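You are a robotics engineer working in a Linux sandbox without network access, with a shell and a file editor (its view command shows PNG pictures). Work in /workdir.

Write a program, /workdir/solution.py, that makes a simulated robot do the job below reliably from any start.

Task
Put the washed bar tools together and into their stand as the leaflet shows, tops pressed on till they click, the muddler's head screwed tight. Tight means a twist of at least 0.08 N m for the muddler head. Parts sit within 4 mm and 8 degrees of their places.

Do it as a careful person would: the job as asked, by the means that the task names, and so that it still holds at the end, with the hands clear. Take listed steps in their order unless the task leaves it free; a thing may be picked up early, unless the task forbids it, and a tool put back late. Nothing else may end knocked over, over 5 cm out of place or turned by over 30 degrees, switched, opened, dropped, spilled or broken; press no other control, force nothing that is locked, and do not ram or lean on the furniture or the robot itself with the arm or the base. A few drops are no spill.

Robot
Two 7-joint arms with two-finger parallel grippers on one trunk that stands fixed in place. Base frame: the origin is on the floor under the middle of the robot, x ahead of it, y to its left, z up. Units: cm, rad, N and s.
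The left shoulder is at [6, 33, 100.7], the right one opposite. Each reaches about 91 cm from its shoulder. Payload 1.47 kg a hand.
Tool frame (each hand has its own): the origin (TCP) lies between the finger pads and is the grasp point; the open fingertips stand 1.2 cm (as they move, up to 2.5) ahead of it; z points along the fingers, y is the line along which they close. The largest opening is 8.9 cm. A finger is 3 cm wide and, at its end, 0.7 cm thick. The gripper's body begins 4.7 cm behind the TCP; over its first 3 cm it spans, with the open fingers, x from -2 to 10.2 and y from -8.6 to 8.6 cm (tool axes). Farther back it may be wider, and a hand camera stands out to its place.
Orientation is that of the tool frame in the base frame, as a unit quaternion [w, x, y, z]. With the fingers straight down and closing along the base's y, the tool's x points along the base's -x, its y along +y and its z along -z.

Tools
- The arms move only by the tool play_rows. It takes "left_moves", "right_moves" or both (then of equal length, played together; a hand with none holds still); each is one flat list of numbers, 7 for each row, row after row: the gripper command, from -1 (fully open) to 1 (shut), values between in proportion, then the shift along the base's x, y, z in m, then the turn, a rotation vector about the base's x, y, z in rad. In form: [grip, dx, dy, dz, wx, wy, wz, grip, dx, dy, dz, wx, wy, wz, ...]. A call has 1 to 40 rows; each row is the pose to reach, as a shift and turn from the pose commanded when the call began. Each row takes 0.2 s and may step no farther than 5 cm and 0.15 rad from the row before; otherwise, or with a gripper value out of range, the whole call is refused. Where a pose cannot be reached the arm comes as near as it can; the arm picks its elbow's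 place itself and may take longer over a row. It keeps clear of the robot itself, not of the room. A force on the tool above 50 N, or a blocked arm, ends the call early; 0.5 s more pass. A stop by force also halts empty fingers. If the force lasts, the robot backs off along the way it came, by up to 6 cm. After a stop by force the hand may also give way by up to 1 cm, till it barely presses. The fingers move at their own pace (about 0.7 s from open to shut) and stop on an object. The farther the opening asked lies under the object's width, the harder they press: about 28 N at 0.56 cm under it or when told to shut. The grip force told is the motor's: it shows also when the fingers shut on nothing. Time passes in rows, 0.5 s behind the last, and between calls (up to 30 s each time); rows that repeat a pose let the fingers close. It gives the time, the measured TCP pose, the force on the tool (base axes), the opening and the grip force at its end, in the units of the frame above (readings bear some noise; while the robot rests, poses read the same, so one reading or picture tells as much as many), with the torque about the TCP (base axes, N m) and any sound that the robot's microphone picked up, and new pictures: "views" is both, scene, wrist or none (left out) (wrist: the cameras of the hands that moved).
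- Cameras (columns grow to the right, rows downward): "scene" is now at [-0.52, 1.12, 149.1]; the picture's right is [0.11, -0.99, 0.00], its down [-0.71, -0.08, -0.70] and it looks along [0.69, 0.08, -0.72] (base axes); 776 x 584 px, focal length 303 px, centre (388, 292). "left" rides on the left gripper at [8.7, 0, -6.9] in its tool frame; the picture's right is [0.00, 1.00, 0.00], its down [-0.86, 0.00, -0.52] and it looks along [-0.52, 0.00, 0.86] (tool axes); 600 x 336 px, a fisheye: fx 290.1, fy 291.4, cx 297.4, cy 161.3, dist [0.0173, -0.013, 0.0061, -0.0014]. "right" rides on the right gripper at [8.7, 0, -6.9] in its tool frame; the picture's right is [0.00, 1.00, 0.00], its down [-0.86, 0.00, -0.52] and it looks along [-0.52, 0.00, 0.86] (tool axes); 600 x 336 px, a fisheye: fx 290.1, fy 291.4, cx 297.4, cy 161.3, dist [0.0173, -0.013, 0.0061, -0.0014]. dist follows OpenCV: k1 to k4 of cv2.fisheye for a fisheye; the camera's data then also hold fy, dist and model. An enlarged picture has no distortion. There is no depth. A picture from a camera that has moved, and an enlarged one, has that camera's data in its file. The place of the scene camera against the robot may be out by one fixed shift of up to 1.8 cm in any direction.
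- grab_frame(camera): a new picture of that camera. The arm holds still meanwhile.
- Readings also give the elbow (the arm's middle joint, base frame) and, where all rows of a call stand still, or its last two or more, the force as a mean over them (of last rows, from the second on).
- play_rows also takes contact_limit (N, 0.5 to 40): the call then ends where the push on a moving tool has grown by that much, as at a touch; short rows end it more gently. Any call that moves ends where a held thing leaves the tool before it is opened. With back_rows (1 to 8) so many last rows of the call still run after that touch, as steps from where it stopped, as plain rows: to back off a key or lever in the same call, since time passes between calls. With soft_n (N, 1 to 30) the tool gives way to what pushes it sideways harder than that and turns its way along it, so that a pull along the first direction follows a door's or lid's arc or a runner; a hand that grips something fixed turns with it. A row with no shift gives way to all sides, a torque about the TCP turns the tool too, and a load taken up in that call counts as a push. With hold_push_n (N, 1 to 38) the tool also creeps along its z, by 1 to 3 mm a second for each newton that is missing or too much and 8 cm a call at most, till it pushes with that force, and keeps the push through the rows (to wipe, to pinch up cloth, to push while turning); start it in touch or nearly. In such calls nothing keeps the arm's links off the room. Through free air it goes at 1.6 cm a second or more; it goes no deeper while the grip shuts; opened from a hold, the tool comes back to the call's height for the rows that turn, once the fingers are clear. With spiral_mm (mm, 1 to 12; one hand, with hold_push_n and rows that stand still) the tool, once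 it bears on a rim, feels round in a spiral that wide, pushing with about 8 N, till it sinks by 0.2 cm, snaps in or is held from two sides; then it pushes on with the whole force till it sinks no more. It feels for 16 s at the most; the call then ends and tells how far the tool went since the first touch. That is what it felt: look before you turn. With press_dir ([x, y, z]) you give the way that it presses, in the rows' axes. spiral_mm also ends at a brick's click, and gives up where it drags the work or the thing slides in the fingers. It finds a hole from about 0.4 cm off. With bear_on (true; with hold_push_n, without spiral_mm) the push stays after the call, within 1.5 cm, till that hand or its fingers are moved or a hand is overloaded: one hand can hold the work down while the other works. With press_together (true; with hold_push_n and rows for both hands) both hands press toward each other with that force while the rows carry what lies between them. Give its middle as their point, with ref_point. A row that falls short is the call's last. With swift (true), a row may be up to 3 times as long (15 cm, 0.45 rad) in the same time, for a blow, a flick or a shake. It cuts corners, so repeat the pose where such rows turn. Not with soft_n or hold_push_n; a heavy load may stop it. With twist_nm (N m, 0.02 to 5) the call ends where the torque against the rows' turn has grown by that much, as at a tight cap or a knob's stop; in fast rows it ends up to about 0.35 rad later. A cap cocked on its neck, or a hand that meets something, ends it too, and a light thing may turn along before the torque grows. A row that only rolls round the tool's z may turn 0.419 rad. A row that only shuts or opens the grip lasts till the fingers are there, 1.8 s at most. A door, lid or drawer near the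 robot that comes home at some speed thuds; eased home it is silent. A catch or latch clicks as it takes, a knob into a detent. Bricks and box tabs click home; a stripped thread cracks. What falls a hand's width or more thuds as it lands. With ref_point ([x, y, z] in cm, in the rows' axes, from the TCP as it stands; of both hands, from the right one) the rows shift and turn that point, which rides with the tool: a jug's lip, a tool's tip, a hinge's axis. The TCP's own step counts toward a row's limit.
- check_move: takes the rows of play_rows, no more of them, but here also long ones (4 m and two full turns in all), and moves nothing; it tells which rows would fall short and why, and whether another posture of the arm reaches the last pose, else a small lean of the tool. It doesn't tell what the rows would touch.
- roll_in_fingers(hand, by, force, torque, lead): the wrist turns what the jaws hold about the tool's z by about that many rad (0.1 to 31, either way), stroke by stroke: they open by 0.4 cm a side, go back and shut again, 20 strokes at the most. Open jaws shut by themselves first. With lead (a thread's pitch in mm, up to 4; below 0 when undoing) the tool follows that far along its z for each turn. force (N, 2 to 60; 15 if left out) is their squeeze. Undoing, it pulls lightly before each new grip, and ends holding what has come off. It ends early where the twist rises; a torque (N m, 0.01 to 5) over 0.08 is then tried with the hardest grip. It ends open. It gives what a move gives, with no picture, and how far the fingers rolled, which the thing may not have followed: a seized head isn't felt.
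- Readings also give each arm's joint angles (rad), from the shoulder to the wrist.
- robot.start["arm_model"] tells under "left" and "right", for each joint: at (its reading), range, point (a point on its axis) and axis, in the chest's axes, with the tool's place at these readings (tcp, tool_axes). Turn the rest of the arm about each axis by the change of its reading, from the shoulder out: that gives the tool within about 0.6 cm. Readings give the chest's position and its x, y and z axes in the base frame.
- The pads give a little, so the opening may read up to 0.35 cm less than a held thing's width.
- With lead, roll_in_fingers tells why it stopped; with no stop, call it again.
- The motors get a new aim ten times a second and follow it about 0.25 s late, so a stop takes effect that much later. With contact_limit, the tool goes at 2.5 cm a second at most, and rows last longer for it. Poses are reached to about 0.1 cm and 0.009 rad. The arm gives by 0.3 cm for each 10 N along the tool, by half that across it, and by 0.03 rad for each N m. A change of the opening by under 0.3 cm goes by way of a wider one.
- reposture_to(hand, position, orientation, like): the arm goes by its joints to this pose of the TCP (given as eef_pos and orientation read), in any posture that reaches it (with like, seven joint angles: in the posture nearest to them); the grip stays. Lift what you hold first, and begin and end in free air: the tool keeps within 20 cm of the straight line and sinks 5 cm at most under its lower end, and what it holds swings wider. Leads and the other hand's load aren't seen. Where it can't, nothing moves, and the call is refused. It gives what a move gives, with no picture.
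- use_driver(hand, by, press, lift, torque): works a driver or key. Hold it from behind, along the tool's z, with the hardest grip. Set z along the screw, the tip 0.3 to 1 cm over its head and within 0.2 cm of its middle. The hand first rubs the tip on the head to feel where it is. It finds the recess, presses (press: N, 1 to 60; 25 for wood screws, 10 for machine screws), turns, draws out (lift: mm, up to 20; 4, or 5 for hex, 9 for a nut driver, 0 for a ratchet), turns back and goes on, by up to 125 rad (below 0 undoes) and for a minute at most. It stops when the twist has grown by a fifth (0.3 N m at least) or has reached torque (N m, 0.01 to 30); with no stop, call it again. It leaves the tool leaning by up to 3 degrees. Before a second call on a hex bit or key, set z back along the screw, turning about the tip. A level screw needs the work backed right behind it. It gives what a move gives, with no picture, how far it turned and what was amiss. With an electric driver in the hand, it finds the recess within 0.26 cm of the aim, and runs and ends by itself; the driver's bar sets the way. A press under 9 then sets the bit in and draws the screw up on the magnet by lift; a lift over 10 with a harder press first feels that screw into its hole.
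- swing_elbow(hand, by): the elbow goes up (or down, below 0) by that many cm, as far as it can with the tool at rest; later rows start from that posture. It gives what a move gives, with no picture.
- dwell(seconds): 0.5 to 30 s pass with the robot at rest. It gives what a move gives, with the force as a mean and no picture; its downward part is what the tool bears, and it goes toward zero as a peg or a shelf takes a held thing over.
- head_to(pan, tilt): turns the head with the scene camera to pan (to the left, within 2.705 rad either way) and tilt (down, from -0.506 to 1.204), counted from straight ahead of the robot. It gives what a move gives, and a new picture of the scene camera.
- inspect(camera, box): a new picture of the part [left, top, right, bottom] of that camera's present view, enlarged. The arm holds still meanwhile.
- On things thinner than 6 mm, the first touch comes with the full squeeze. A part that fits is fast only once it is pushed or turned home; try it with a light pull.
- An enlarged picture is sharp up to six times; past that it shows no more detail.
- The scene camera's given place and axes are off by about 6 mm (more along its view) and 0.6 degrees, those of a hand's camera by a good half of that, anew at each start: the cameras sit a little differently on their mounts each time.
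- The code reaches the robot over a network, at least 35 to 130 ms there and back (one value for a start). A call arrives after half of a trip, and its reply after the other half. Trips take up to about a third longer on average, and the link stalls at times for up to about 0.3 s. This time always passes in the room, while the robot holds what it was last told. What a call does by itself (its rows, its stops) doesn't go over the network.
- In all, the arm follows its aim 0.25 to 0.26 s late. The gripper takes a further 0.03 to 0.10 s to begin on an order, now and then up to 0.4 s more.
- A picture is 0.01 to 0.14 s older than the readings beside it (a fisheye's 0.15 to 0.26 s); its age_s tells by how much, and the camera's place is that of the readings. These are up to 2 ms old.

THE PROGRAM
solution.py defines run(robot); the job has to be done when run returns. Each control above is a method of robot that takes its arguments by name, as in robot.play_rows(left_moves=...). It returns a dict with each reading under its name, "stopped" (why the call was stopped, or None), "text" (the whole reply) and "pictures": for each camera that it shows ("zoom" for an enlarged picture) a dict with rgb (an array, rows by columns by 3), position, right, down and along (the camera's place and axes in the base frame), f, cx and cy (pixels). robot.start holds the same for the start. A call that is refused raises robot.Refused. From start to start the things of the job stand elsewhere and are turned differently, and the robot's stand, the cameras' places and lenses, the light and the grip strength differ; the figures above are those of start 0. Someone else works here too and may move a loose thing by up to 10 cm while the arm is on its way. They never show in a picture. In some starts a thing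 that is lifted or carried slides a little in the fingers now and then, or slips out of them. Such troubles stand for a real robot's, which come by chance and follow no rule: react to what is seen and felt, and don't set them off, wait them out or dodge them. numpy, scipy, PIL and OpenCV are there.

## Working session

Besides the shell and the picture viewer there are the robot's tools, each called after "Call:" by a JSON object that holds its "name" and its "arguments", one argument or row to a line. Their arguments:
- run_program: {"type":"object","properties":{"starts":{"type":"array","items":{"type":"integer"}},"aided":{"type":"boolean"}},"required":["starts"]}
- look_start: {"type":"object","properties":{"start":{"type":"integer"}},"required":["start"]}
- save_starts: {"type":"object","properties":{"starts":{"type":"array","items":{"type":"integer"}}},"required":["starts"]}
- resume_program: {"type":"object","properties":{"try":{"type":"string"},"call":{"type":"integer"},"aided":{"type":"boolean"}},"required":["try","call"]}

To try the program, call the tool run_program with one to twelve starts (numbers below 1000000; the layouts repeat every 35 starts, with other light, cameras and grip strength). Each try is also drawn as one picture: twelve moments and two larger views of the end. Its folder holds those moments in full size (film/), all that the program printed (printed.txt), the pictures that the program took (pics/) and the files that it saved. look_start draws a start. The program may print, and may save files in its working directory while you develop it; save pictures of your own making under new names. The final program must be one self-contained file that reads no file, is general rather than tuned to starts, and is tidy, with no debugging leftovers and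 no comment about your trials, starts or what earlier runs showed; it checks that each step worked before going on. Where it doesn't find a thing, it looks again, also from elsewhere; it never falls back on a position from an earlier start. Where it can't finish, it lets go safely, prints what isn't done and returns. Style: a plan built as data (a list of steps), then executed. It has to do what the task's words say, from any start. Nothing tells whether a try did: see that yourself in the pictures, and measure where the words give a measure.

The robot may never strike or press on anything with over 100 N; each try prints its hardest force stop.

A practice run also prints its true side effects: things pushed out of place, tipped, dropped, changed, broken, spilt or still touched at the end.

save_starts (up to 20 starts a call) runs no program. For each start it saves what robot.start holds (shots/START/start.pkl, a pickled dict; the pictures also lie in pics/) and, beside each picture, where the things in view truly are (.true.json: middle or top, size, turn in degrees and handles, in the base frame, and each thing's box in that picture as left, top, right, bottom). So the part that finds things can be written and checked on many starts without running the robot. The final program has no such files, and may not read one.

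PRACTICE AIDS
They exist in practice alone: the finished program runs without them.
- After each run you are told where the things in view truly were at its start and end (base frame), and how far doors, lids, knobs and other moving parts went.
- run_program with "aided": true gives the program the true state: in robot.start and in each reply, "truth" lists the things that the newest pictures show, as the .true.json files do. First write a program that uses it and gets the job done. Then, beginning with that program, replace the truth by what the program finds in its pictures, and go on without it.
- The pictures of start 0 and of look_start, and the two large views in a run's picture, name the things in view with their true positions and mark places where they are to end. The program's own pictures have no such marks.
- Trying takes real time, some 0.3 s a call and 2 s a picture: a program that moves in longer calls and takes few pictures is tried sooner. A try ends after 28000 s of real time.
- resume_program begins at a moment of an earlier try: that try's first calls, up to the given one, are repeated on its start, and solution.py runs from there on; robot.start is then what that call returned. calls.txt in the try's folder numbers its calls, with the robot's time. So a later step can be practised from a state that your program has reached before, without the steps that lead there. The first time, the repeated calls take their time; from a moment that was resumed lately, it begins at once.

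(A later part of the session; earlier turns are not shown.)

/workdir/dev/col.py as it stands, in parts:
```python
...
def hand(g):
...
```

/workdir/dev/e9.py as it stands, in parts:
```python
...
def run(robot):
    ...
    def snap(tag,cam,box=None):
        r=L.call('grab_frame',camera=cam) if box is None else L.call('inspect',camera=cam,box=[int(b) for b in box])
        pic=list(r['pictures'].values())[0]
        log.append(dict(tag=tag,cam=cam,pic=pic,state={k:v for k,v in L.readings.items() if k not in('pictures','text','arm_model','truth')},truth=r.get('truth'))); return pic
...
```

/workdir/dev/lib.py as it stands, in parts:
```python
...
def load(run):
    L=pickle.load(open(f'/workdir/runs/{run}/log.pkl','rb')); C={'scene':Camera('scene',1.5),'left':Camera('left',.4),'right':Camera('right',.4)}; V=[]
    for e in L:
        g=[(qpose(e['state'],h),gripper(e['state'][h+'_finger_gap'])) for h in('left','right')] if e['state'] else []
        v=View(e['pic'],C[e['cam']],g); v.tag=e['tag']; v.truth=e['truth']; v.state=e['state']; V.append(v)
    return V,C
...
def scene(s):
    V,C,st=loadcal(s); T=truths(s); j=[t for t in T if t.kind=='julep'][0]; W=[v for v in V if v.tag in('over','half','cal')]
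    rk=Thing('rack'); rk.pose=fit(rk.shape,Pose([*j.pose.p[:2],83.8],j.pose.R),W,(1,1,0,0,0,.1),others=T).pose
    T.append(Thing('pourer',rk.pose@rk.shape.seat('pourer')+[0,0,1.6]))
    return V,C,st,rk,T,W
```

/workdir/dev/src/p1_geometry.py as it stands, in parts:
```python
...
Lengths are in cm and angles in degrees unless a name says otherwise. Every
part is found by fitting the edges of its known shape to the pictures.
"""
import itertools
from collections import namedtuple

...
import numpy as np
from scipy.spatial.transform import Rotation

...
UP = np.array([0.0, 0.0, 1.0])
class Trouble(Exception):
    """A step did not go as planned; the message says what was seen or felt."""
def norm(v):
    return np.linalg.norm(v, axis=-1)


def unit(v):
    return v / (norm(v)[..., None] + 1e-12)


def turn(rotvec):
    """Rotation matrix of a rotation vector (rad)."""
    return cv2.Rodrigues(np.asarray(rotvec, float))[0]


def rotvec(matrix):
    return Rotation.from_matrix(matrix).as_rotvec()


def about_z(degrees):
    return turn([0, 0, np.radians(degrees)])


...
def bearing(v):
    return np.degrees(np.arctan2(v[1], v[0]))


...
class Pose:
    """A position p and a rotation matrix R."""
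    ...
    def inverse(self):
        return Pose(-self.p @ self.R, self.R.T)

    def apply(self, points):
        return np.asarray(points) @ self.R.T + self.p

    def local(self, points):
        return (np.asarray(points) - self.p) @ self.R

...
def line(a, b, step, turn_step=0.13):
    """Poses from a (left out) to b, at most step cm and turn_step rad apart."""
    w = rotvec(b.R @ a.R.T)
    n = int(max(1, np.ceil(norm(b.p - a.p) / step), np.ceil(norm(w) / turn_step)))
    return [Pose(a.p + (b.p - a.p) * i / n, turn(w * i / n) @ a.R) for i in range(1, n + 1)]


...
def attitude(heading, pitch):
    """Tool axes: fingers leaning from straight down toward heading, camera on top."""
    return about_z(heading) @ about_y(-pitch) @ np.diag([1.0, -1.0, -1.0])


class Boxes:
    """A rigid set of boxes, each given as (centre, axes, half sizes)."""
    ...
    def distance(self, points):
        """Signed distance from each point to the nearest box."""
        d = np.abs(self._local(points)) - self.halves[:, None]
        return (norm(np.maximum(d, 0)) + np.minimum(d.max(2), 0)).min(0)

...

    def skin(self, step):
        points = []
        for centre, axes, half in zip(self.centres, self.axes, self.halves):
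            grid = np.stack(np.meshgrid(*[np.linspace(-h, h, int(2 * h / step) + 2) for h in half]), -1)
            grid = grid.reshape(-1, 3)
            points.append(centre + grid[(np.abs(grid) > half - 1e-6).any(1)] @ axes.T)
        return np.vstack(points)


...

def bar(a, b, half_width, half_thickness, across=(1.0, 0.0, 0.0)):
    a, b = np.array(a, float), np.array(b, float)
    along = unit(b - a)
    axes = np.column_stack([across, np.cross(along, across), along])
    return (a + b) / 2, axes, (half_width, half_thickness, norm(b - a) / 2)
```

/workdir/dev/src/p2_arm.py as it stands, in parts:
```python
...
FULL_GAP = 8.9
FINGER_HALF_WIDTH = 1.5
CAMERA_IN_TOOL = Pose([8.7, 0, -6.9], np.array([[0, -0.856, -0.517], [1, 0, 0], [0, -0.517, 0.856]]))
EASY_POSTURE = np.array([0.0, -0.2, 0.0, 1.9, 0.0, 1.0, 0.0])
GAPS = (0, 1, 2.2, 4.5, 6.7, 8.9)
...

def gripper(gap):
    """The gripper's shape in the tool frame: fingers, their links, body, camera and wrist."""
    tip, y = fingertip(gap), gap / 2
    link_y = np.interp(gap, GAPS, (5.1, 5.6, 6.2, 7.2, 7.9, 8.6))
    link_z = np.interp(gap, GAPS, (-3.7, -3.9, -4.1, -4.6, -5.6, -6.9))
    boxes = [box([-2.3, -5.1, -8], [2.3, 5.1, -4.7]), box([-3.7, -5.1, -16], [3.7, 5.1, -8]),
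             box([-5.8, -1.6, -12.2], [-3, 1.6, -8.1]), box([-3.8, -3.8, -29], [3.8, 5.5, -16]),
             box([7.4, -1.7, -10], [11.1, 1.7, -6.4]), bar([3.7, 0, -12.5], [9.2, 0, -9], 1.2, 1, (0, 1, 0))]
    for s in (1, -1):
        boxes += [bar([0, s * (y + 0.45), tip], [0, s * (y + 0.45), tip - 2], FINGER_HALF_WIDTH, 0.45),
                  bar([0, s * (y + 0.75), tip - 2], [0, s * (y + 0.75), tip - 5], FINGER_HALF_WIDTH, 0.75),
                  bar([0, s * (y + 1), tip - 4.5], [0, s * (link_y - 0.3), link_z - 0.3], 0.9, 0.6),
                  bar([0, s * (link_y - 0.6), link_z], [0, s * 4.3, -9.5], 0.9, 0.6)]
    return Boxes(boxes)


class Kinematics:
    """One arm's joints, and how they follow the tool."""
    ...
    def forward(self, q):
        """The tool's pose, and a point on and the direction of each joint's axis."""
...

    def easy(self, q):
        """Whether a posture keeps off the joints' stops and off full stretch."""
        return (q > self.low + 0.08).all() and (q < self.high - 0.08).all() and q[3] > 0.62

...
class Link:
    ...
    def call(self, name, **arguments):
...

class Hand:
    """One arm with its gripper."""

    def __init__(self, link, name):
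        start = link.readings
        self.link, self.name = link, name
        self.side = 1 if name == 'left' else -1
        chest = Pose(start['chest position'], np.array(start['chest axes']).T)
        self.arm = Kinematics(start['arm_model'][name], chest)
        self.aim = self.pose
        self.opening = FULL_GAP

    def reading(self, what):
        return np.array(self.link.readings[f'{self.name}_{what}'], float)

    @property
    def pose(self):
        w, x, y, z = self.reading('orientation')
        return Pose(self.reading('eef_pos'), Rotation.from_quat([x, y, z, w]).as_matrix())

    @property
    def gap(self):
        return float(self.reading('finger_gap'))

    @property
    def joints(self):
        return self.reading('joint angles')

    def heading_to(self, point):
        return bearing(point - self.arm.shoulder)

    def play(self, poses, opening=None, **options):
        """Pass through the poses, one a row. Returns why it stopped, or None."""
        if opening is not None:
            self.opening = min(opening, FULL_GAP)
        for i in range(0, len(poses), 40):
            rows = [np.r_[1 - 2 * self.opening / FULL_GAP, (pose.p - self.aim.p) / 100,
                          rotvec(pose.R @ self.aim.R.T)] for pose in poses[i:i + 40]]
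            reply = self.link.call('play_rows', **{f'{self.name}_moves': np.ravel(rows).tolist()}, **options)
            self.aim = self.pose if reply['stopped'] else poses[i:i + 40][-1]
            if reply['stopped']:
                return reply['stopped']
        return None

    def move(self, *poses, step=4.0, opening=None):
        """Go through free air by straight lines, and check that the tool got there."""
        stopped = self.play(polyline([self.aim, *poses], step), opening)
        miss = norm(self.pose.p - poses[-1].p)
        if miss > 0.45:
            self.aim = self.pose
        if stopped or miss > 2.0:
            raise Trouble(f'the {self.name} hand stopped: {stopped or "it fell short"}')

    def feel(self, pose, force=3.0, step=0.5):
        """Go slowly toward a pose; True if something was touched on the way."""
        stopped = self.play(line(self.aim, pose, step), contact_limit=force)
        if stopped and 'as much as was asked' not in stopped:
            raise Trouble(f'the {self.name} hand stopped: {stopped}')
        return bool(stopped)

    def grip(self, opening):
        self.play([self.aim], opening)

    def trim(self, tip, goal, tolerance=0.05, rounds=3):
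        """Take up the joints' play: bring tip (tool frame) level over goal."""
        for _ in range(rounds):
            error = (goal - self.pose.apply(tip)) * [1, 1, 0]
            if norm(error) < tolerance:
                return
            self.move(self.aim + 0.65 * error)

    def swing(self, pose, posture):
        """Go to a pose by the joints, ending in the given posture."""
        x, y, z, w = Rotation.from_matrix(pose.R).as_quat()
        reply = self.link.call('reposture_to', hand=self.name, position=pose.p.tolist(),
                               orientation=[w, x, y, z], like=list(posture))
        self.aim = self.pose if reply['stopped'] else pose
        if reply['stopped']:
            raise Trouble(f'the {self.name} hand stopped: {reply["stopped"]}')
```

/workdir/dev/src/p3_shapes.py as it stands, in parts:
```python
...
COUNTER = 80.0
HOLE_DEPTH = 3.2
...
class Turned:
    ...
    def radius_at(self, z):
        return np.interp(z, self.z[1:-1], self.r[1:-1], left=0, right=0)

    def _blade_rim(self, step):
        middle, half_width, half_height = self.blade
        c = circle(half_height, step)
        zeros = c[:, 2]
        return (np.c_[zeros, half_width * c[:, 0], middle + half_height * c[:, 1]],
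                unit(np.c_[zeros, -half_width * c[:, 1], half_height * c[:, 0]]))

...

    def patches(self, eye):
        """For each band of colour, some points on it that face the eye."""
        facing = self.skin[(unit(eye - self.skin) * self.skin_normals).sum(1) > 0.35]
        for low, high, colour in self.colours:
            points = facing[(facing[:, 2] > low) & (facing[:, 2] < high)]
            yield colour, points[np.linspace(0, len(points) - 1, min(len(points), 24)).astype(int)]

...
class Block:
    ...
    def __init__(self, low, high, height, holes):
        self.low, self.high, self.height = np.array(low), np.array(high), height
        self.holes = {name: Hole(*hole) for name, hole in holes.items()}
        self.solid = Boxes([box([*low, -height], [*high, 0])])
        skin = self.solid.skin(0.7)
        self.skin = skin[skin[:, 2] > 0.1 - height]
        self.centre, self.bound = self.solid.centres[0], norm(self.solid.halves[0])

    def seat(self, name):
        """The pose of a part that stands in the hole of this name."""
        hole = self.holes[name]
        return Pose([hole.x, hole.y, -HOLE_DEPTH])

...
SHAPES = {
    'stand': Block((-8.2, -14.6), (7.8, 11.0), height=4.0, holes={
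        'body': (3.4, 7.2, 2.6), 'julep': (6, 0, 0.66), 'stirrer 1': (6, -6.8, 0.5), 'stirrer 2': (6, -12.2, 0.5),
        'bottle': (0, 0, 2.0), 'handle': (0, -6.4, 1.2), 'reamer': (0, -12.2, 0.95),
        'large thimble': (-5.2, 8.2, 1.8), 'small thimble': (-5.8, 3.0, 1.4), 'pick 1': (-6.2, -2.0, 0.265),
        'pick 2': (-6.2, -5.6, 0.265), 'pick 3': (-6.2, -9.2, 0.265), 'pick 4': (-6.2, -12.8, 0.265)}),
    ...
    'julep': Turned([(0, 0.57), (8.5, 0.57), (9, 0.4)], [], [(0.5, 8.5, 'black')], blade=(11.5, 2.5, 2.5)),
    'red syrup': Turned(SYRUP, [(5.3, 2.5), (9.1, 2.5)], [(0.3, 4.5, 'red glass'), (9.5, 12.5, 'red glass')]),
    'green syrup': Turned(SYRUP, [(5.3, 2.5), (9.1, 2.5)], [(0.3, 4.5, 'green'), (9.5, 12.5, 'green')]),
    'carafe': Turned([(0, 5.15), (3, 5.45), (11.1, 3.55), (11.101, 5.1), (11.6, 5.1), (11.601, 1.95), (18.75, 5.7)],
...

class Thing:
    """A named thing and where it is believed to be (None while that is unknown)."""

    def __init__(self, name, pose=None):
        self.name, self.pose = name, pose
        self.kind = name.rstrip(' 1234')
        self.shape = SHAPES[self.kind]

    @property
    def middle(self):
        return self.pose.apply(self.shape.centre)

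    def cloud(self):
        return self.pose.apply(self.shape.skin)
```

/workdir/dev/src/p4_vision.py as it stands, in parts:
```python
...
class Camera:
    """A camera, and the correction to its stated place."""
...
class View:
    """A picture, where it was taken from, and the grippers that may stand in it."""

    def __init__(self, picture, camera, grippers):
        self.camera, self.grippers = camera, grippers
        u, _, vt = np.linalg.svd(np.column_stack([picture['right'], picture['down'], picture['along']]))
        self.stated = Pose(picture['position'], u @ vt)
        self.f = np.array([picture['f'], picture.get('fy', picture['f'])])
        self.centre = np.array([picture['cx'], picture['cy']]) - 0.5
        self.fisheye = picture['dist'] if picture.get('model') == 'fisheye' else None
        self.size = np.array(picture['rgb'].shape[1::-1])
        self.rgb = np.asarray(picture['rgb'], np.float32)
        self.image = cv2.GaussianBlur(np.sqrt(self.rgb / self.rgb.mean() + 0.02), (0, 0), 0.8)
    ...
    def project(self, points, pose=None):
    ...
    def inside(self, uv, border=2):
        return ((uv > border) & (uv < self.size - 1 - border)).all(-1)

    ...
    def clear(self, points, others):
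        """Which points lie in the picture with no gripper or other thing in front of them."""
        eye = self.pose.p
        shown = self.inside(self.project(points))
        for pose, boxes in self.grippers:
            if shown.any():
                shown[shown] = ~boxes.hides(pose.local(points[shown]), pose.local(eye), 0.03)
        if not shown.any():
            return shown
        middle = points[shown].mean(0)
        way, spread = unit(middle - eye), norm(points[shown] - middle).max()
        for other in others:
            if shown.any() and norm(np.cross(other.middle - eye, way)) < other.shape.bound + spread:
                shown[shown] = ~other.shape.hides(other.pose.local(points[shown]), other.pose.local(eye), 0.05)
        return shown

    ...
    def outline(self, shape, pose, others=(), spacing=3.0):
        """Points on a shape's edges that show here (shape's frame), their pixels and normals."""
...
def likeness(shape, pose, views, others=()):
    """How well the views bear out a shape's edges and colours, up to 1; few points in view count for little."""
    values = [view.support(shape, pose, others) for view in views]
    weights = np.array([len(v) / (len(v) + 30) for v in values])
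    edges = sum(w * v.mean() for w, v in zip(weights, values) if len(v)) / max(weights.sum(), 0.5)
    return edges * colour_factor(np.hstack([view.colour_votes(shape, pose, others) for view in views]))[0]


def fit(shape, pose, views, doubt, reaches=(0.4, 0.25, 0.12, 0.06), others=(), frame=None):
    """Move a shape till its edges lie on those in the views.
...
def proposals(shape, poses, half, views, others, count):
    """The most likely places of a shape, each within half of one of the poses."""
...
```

View /tmp/a.png

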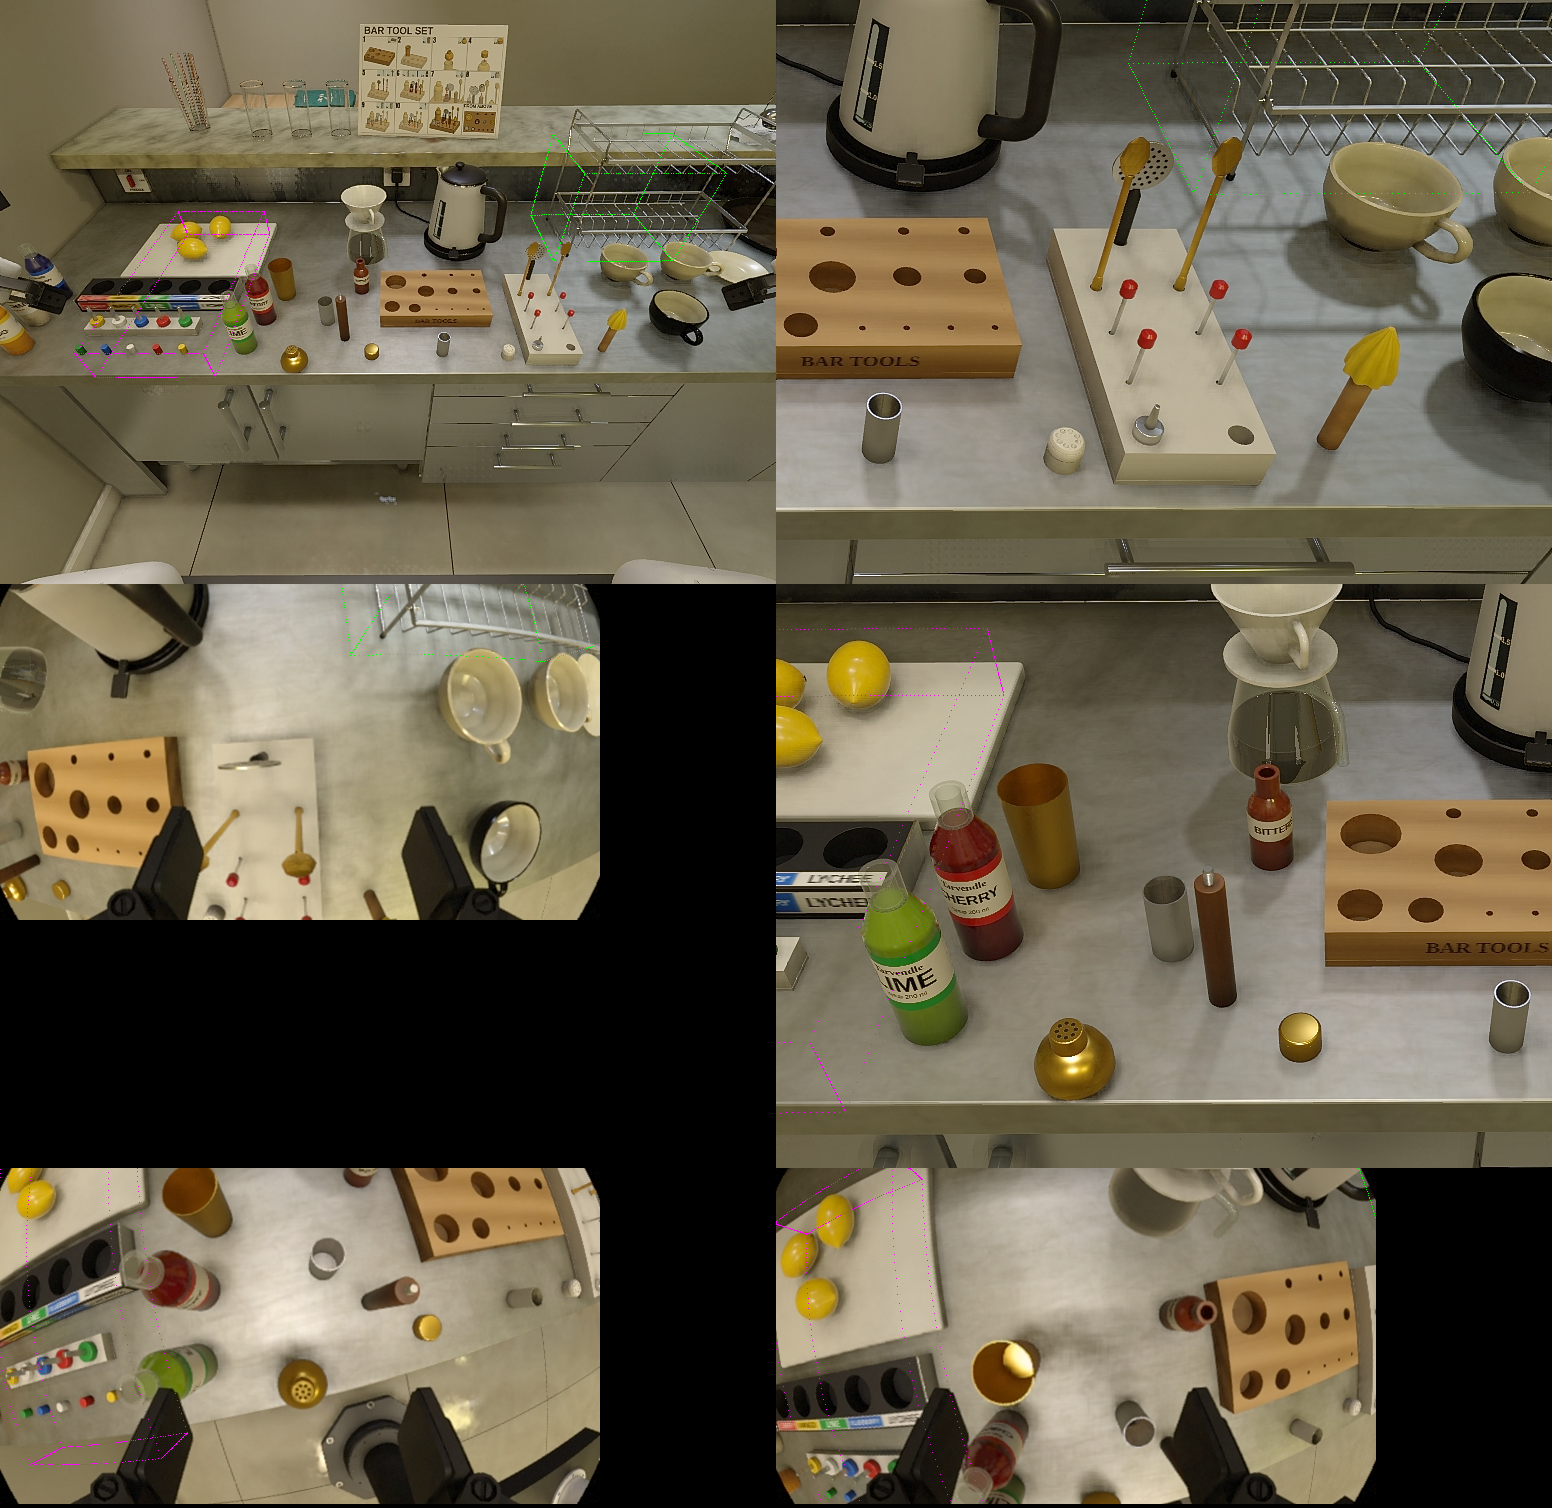

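```bash
cd /workdir/dev; python - <<'E'
s=open('src/p1_geometry.py').read()
s=s.replace("import itertools\n","import functools\nimport itertools\n").replace("from scipy.spatial.transform","from scipy.spatial import cKDTree\nfrom scipy.spatial.transform")
s=s.replace('''def turn(rotvec)''','''def level(v):
    return np.asarray(v) * [1, 1, 0]


def turn(rotvec)''')
s=s.replace('''def bar(a, b, half_width, half_thickness, across=(1.0, 0.0, 0.0)):
    a, b = np.array(a, float), np.array(b, float)
    along = unit(b - a)
''','''def bar(a, b, half_width, half_thickness, across=(1.0, 0.0, 0.0)):
    a, b = np.array(a, float), np.array(b, float)
    along = unit(b - a)
    across = unit(across - (along @ across) * along)
''')
s=s.replace('''    def skin(self, step):
        points = []
        for centre, axes, half in zip(self.centres, self.axes, self.halves):
            grid = np.stack(np.meshgrid(*[np.linspace(-h, h, int(2 * h / step) + 2) for h in half]), -1)
''','''    @functools.cached_property
    def skin(self):
        points = []
        for centre, axes, half in zip(self.centres, self.axes, self.halves):
            grid = np.stack(np.meshgrid(*[np.linspace(-h, h, int(1.5 * h) + 2) for h in half]), -1)
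''')
open('src/p1_geometry.py','w').write(s)

s=open('src/p2_arm.py').read()
s=s.replace("CAMERA_IN_TOOL = Pose([8.7, 0, -6.9], np.array([[0, -0.856, -0.517], [1, 0, 0], [0, -0.517, 0.856]]))\n","")
s=s.replace("def gripper(gap):","@functools.lru_cache(64)\ndef gripper(gap):")
s=s.replace('''    def easy(self, q):''','''    def limbs(self, q):
        """The shape of the arm from the shoulder to the wrist."""
        tool, points, _ = self.forward(q)
        joints = [points[1], points[3], points[5], tool.apply([0, 0, -24])]
        return Boxes([bar(a, b, 5.5, 5.5, (0.1, 1, 0.1)) for a, b in zip(joints, joints[1:])])

    def easy(self, q):''')
i=s.index("class Hand:")
s=s[:i]+'''class Hand:
    """One arm with its gripper, and the thing it holds (load, whose pose in the tool frame is hold)."""

    def __init__(self, link, name):
        start = link.readings
        self.link, self.name = link, name
        self.side = 1 if name == 'left' else -1
        chest = Pose(start['chest position'], np.array(start['chest axes']).T)
        self.arm = Kinematics(start['arm_model'][name], chest)
        self.aim, self.opening = self.pose, FULL_GAP
        self.load, self.hold, self.load_width = None, None, 0
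        self.way_out = []

    def reading(self, what):
        return np.array(self.link.readings[f'{self.name}_{what}'], float)

    @property
    def pose(self):
        w, x, y, z = self.reading('orientation')
        return Pose(self.reading('eef_pos'), Rotation.from_quat([x, y, z, w]).as_matrix())

    @property
    def gap(self):
        return round(float(self.reading('finger_gap')), 2)

    @property
    def joints(self):
        return self.reading('joint angles')

    def heading_to(self, point):
        return bearing(point - self.arm.shoulder)

    def take(self, thing, pose):
        """Note that the fingers hold the thing, which is at this pose."""
        self.load, self.hold, self.load_width = thing, self.pose.inverse() @ pose, self.gap
        thing.pose = pose

    def _mind_load(self, stopped):
        thing = self.load
        if thing:
            thing.pose = self.pose @ self.hold
            if self.gap < 0.45 * self.load_width or 'left the tool' in (stopped or ''):
                self.load = None
                thing.lose()
                raise Trouble(f'the {thing.name} left the fingers')

    def play(self, poses, opening=None, **options):
        """Pass through the poses, one a row. Returns why it stopped, or None."""
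        if opening is not None:
            self.opening = min(opening, FULL_GAP)
        stopped = None
        while poses and not stopped:
            batch, poses = poses[:40], poses[40:]
            rows = [np.r_[1 - 2 * self.opening / FULL_GAP, (pose.p - self.aim.p) / 100,
                          rotvec(pose.R @ self.aim.R.T)] for pose in batch]
            stopped = self.link.call('play_rows', **{f'{self.name}_moves': np.ravel(rows).tolist()},
                                     **options)['stopped']
            self.aim = self.pose if stopped or 'hold_push_n' in options else batch[-1]
            self._mind_load(stopped)
        return stopped

    def move(self, *poses, opening=None):
        """Go through free air by straight lines, and check that the tool got there."""
        rows = []
        for a, b in zip([self.aim, *poses], poses):
            rows += rows[-1:] + line(a, b, 2.5 if self.load else 4.0)
        stopped = self.play(rows, opening)
        miss = norm(self.pose.p - poses[-1].p)
        if miss > 0.6:
            self.aim = self.pose
        if stopped or miss > 2.0:
            raise Trouble(f'the {self.name} hand stopped: {stopped or "it fell short"}')

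    def feel(self, shift, force, step):
        """Go slowly by a shift; True if something was touched on the way."""
        stopped = self.play(line(self.aim, self.aim + shift, step), contact_limit=force)
        if stopped and 'as much as was asked' not in stopped:
            raise Trouble(f'the {self.name} hand stopped: {stopped}')
        return bool(stopped)

    def grip(self, opening):
        self.play([self.aim], opening)

    def trim(self, tip, goal, tolerance=0.05):
        """Take up the joints' play: bring tip (tool frame) to goal."""
        for _ in range(4):
            error = goal - self.pose.apply(tip)
            if norm(error * [1, 1, 0.5]) < tolerance:
                return
            self.move(self.aim + error * max(0.65, 1 - 0.1 / norm(error)))

    def swing(self, pose, posture):
        """Go to a pose by the joints, ending in the given posture."""
        x, y, z, w = Rotation.from_matrix(pose.R).as_quat()
        stopped = self.link.call('reposture_to', hand=self.name, position=pose.p.tolist(),
                                 orientation=[w, x, y, z], like=list(posture))['stopped']
        self.aim = self.pose if stopped else pose
        self._mind_load(stopped)
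        if stopped:
            raise Trouble(f'the {self.name} hand stopped: {stopped}')
'''
open('src/p2_arm.py','w').write(s)

s=open('src/p3_shapes.py').read()
s=s.replace('''        skin = self.solid.skin(0.7)
        self.skin = skin[skin[:, 2] > 0.1 - height]
''','''        self.skin = self.solid.skin
''')
s=s.replace('''    def patches(self, eye):
        return ()
''','''    def depth(self, points):
        """How far each point lies inside."""
        return -self.solid.distance(points)

    def patches(self, eye):
        return ()
''')
s=s.replace('''    def _blade_rim(''','''    def depth(self, points):
        """How far each point lies inside."""
        return self.radius_at(points[:, 2]) - norm(points[:, :2])

    def _blade_rim(''')
i=s.index("class Thing:")
s=s[:i]+'''class Thing:
    """A named thing and where it is believed to be (None while that is unknown)."""

    def __init__(self, name, pose=None):
        self.name, self.pose, self.last_seen = name, pose, None
        self.kind = name.rstrip(' 1234')
        self.shape = SHAPES[self.kind]

    @property
    def middle(self):
        return self.pose.apply(self.shape.centre)

    def cloud(self):
        return self.pose.apply(self.shape.skin)

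    def lose(self):
        self.last_seen, self.pose = self.middle, None
'''
open('src/p3_shapes.py','w').write(s)

s=open('src/p4_vision.py').read()
s=s.replace('''and the grippers that may stand in it."""

    def __init__(self, picture, camera, grippers):
        self.camera, self.grippers = camera, grippers''','''and the robot's parts that may stand in it, as (pose, boxes, margin)."""

    def __init__(self, picture, camera, limbs):
        self.camera, self.limbs = camera, limbs''').replace("for pose, boxes in self.grippers:","for pose, boxes, margin in self.limbs:").replace("pose.local(eye), 0.03)","pose.local(eye), margin)").replace("with no gripper or other thing in front","with no limb or other thing in front")
open('src/p4_vision.py','w').write(s)
s=open('lib.py').read()
s=s.replace("gripper(e['state'][h+'_finger_gap']))","gripper(e['state'][h+'_finger_gap']),.03)")
open('lib.py','w').write(s)
E
cat > src/p5_world.py <<'E'


# --------------------------------------------------------------------------
# Keeping track of where things are
# --------------------------------------------------------------------------

LOOSE = ('body', 'top', 'cap', 'bottle', 'handle', 'head', 'reamer', 'large thimble', 'small thimble')
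RACKED = ('stirrer 1', 'stirrer 2', 'julep', 'pourer', 'pick 1', 'pick 2', 'pick 3', 'pick 4')
BYSTANDERS = ('red syrup', 'green syrup', 'carafe', 'kettle', 'cup 1', 'cup 2')
WORK_AREA = (np.array([-22.0, -44.0]), np.array([22.0, 44.0]))
CORK_LENGTH = 1.6
LIKELY, DOUBTFUL = 0.5, 0.33


class Eyes:
    """The three cameras."""

    def __init__(self, link, hands):
        self.link, self.hands = link, {hand.name: hand for hand in hands}
        self.cameras = {'scene': Camera('scene', 1.5), **{name: Camera(name, 0.4) for name in self.hands}}
        self.plain = {name: self._view(name, picture) for name, picture in link.readings['pictures'].items()}
        self.on_tool = {name: hand.pose.inverse() @ self.plain[name].stated for name, hand in self.hands.items()}

    def _view(self, name, picture):
        limbs = [(hand.pose, gripper(hand.gap), 0.03 if hand.name == name else 0.3) for hand in self.hands.values()]
        limbs += [(Pose(), hand.arm.limbs(hand.joints), 1.0) for hand in self.hands.values() if hand.name != name]
        return View(picture, self.cameras[name], limbs)

    def turn_head(self, pan, tilt):
        self.plain['scene'] = self._view('scene', self.link.call('head_to', pan=pan, tilt=tilt)['pictures']['scene'])
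        return self.plain['scene']

    def steady(self):
        self.link.call('dwell', seconds=0.5)

    def whole(self, name):
        return self._view(name, self.link.call('grab_frame', camera=name)['pictures'][name])

    def zoom(self, name, points):
        """An enlarged picture that takes in the points."""
        plain = self.plain[name]
        place = self.hands[name].pose @ self.on_tool[name] if name in self.hands else plain.stated
        uv = np.clip(plain.project(points, place @ plain.camera.mount), 0, plain.size)
        size = np.clip(np.ptp(uv, axis=0) + 10, 120, plain.size)
        corner = np.clip((uv.min(0) + uv.max(0) - size) / 2, 0, plain.size - size)
        reply = self.link.call('inspect', camera=name, box=[int(x) for x in (*corner, *(corner + size))])
        return self._view(name, reply['pictures']['zoom'])

    def aim_at(self, hand, point, heading, pitch, height):
        """The tool pose at this height from which the hand's camera sees the point above the fingers."""
        camera = Pose(R=attitude(heading, pitch)) @ self.on_tool[hand.name]
        ray = camera.R @ [0, -0.15, 1]
        return Pose(point + ray * (height + camera.p[2] - point[2]) / ray[2] - camera.p, attitude(heading, pitch))


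def corners(low, high):
    return np.array(list(itertools.product(*zip(low, high))), float)


def around(point, reach):
    return point + corners([-reach] * 3, [reach] * 3)


def lattice(low, high, step):
    """The middles of level square tiles that cover a rectangle."""
    counts = np.maximum(1, np.ceil((high - low) / step))
    xs, ys = ((a + b) / 2 + step * (np.arange(n) - (n - 1) / 2) for a, b, n in zip(low, high, counts))
    return [np.array([x, y]) for x in xs for y in ys]


class World:
    """All things, and how they are found and followed in the pictures."""

    def __init__(self, hands):
        self.hands = hands
        self.things = {name: Thing(name) for name in ('stand', 'rack', *LOOSE, *RACKED, *BYSTANDERS)}
        self.stand, self.rack = self['stand'], self['rack']

    def __getitem__(self, name):
        return self.things[name]

    def known(self, *but):
        return [thing for thing in self.things.values() if thing.pose and thing not in but]

    def missing(self):
        """The things of the job that are not found, and any other that was seen before and has gone."""
        return [thing for thing in self.things.values()
                if not thing.pose and (thing.name not in BYSTANDERS or thing.last_seen is not None)]

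    def area(self, margin=0.0):
        return self.stand.pose.p[:2] + WORK_AREA[0] - margin, self.stand.pose.p[:2] + WORK_AREA[1] + margin

    def rack_seat(self, thing, hole):
        return self.rack.pose @ self.rack.shape.seat(hole) + (HOLE_DEPTH - CORK_LENGTH) * UP * (thing.kind == 'pourer')

    def refit(self, thing, views, pose=None, reaches=(0.35, 0.2, 0.1, 0.06)):
        """Fit a thing that rests at about this pose, with the freedom that its support leaves it."""
        pose = pose or thing.pose
        if isinstance(thing.shape, Block):
            doubt = (1, 1, 0, 0, 0, 0.1)
        elif pose.tilt > 12:
            doubt = (1, 1, 0.15, 0.1, 0.1, 0.3)
        elif pose.p[2] < COUNTER + 0.3:
            doubt = (1, 1, 0, 0, 0, 0)
        else:
            doubt = (0.1, 0.1, 0, 0.05, 0.05, 0.3 if thing.shape.blade else 0)
        return fit(thing.shape, pose, views, doubt, reaches, self.known(thing))

    def shows(self, thing, view):
        """Whether enough of a thing is in view to tell if it is there."""
        others = self.known(thing)
        blocks = [other for other in others if isinstance(other.shape, Block)]
        edges = thing.pose.apply(thing.shape.edges(thing.pose.local(view.pose.p), 0.4)[0])
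        above_holes = np.all([block.shape.depth(block.pose.local(edges)) < 0 for block in blocks], 0)
        seen = view.clear(edges[above_holes], others)
        return len(seen) and seen.mean() > 0.55 and len(view.outline(thing.shape, thing.pose, others)[0]) > 25

    def check(self, views):
        """Follow the things that should show in the views; raises Trouble if any has gone."""
        held, gone = [hand.load for hand in self.hands], []
        for thing in self.known(*held):
            telling = [view for view in views if self.shows(thing, view)]
            if telling and max(likeness(thing.shape, thing.pose, [v], self.known(thing)) for v in telling) < DOUBTFUL:
                best = max((self.refit(thing, [view]) for view in telling), key=lambda f: f.score)
                if best.score < DOUBTFUL:
                    gone.append(thing)
                elif best.score > LIKELY:
                    thing.pose = best.pose
        for thing in gone:
            thing.lose()
        if gone:
            raise Trouble('no longer in place: ' + ', '.join(thing.name for thing in gone))

    def collides(self, thing, pose):
        cloud = pose.apply(thing.shape.skin)
        return any((other.shape.depth(other.pose.local(cloud)) > 0.3).mean() > 0.03
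                   or norm(pose.apply(thing.shape.centre) - other.middle) < 1.5 for other in self.known(thing))

    def assign(self, guesses, views):
        """Give things their places, surest first. guesses is a list of (thing, pose)."""
        fits = [(thing, self.refit(thing, views, pose, (0.4, 0.2, 0.1))) for thing, pose in guesses]
        for thing, found in sorted(fits, key=lambda f: -f[1].score):
            enough = DOUBTFUL if thing.name in BYSTANDERS and thing.last_seen is None else LIKELY
            if not thing.pose and found.score > enough and not self.collides(thing, found.pose):
                thing.pose = found.pose

    def standing_guesses(self, thing, views, low, high):
        """Where within a rectangle a thing may stand on the counter, as judged from each view."""
        guesses = []
        for view in views:
            close = view.camera.name != 'scene'
            tile = 4 if close else max(7, 2 * thing.shape.radius)
            poses = [Pose([*xy, COUNTER]) for xy in lattice(low, high, tile)
                     if not close or norm(xy - view.pose.p[:2]) < 15]
            guesses += proposals(thing.shape, poses, tile / 2, [view], self.known(), 1 if close else 2)
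        return [(thing, pose) for pose in guesses]

    def find_block(self, thing, views, low, high):
        poses = [Pose([*xy, COUNTER + thing.shape.height], about_z(yaw))
                 for xy in lattice(low, high, 10) for yaw in range(-15, 16, 3)]
        fits = [self.refit(thing, views, pose, (0.8, 0.4, 0.2))
                for pose in proposals(thing.shape, poses, 5, views, self.known(), 3)]
        best = max(fits, key=lambda f: f.score, default=None)
        if best and best.score > 0.4:
            thing.pose = best.pose
E
cat > t8.py <<'E'
from lib import *
for s in range(10):
    V,C,st,rk,T,W=scene(s); H=V[1:3]; t0=time.time(); w=World([])
    V0,_=load(f'011_start{s}')
    w.find_block(w.stand,V0[:1],np.array([45,-25]),np.array([90,25])); e=w.stand.pose.p-st.pose.p; sc=likeness(st.shape,w.stand.pose,V0[:1]); y=w.stand.pose.yaw; w.stand.pose=st.pose; t1=time.time()
    w.find_block(w.rack,H,st.pose.p[:2]+[-5,-40],st.pose.p[:2]+[15,-15])
    print(s,e,'%.1f %.2f'%(y,sc),w.rack.pose.p-rk.pose.p,'%.1f %.2f'%(w.rack.pose.yaw-rk.pose.yaw,likeness(rk.shape,w.rack.pose,H)),'%.1f %.1f'%(t1-t0,time.time()-t1),end=' ')
    A=H+[v for v in V if v.tag=='raw']
    w.assign([(w[n],w.rack_seat(w[n],n)) for n in RACKED],A)
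    print(np.array([likeness(w[n].shape,w[n].pose,A,w.known(w[n])) if w[n].pose else -1 for n in RACKED]).round(2))
E
python t8.py
```

```text
0 [-0.022 -0.204  0.056] 0.4 0.72 [-0.012 -0.027  0.   ] 0.1 0.60 6.1 3.6 [-1 -1 -1 -1 -1 -1 -1 -1]
1 [-1.039 -1.176  0.052] 0.3 0.80 [ 0.002 -0.024  0.   ] -0.0 0.71 6.3 3.3 [-1 -1 -1 -1 -1 -1 -1 -1]
2 [-0.107 -0.938  0.017] -0.2 0.76 [-0.072 -0.001  0.   ] 0.0 0.66 4.5 3.8 [-1 -1 -1 -1 -1 -1 -1 -1]
3 [0.413 1.303 0.011] 0.0 0.75 [-0.071 -0.009  0.   ] 0.1 0.63 3.9 5.1 [-1 -1 -1 -1 -1 -1 -1 -1]
4 [ 0.805 -0.947 -0.021] -0.4 0.66 [-0.073  0.006  0.   ] 0.0 0.68 3.7 3.6 [-1 -1 -1 -1 -1 -1 -1 -1]
5 [ 0.172 -0.644  0.044] 0.0 0.77 [-0.011 -0.009  0.   ] 0.1 0.64 5.7 3.9 [-1 -1 -1 -1 -1 -1 -1 -1]
6 [-0.259  0.907  0.027] -0.1 0.75 [-0.013 -0.032  0.   ] -0.1 0.67 4.4 3.7 [-1 -1 -1 -1 -1 -1 -1 -1]
7 [-1.053 -1.005  0.053] 0.4 0.79 [-0.018 -0.004  0.   ] 0.0 0.70 6.2 3.3 [-1 -1 -1 -1 -1 -1 -1 -1]
8 [0.526 1.441 0.093] 0.1 0.75 [-0.012 -0.013  0.   ] -0.1 0.67 4.7 3.4 [-1 -1 -1 -1 -1 -1 -1 -1]
9 [0.263 0.827 0.03 ] 0.3 0.71 [-0.061 -0.044  0.   ] 0.0 0.64 4.0 3.4 [-1 -1 -1 -1 -1 -1 -1 -1]
```

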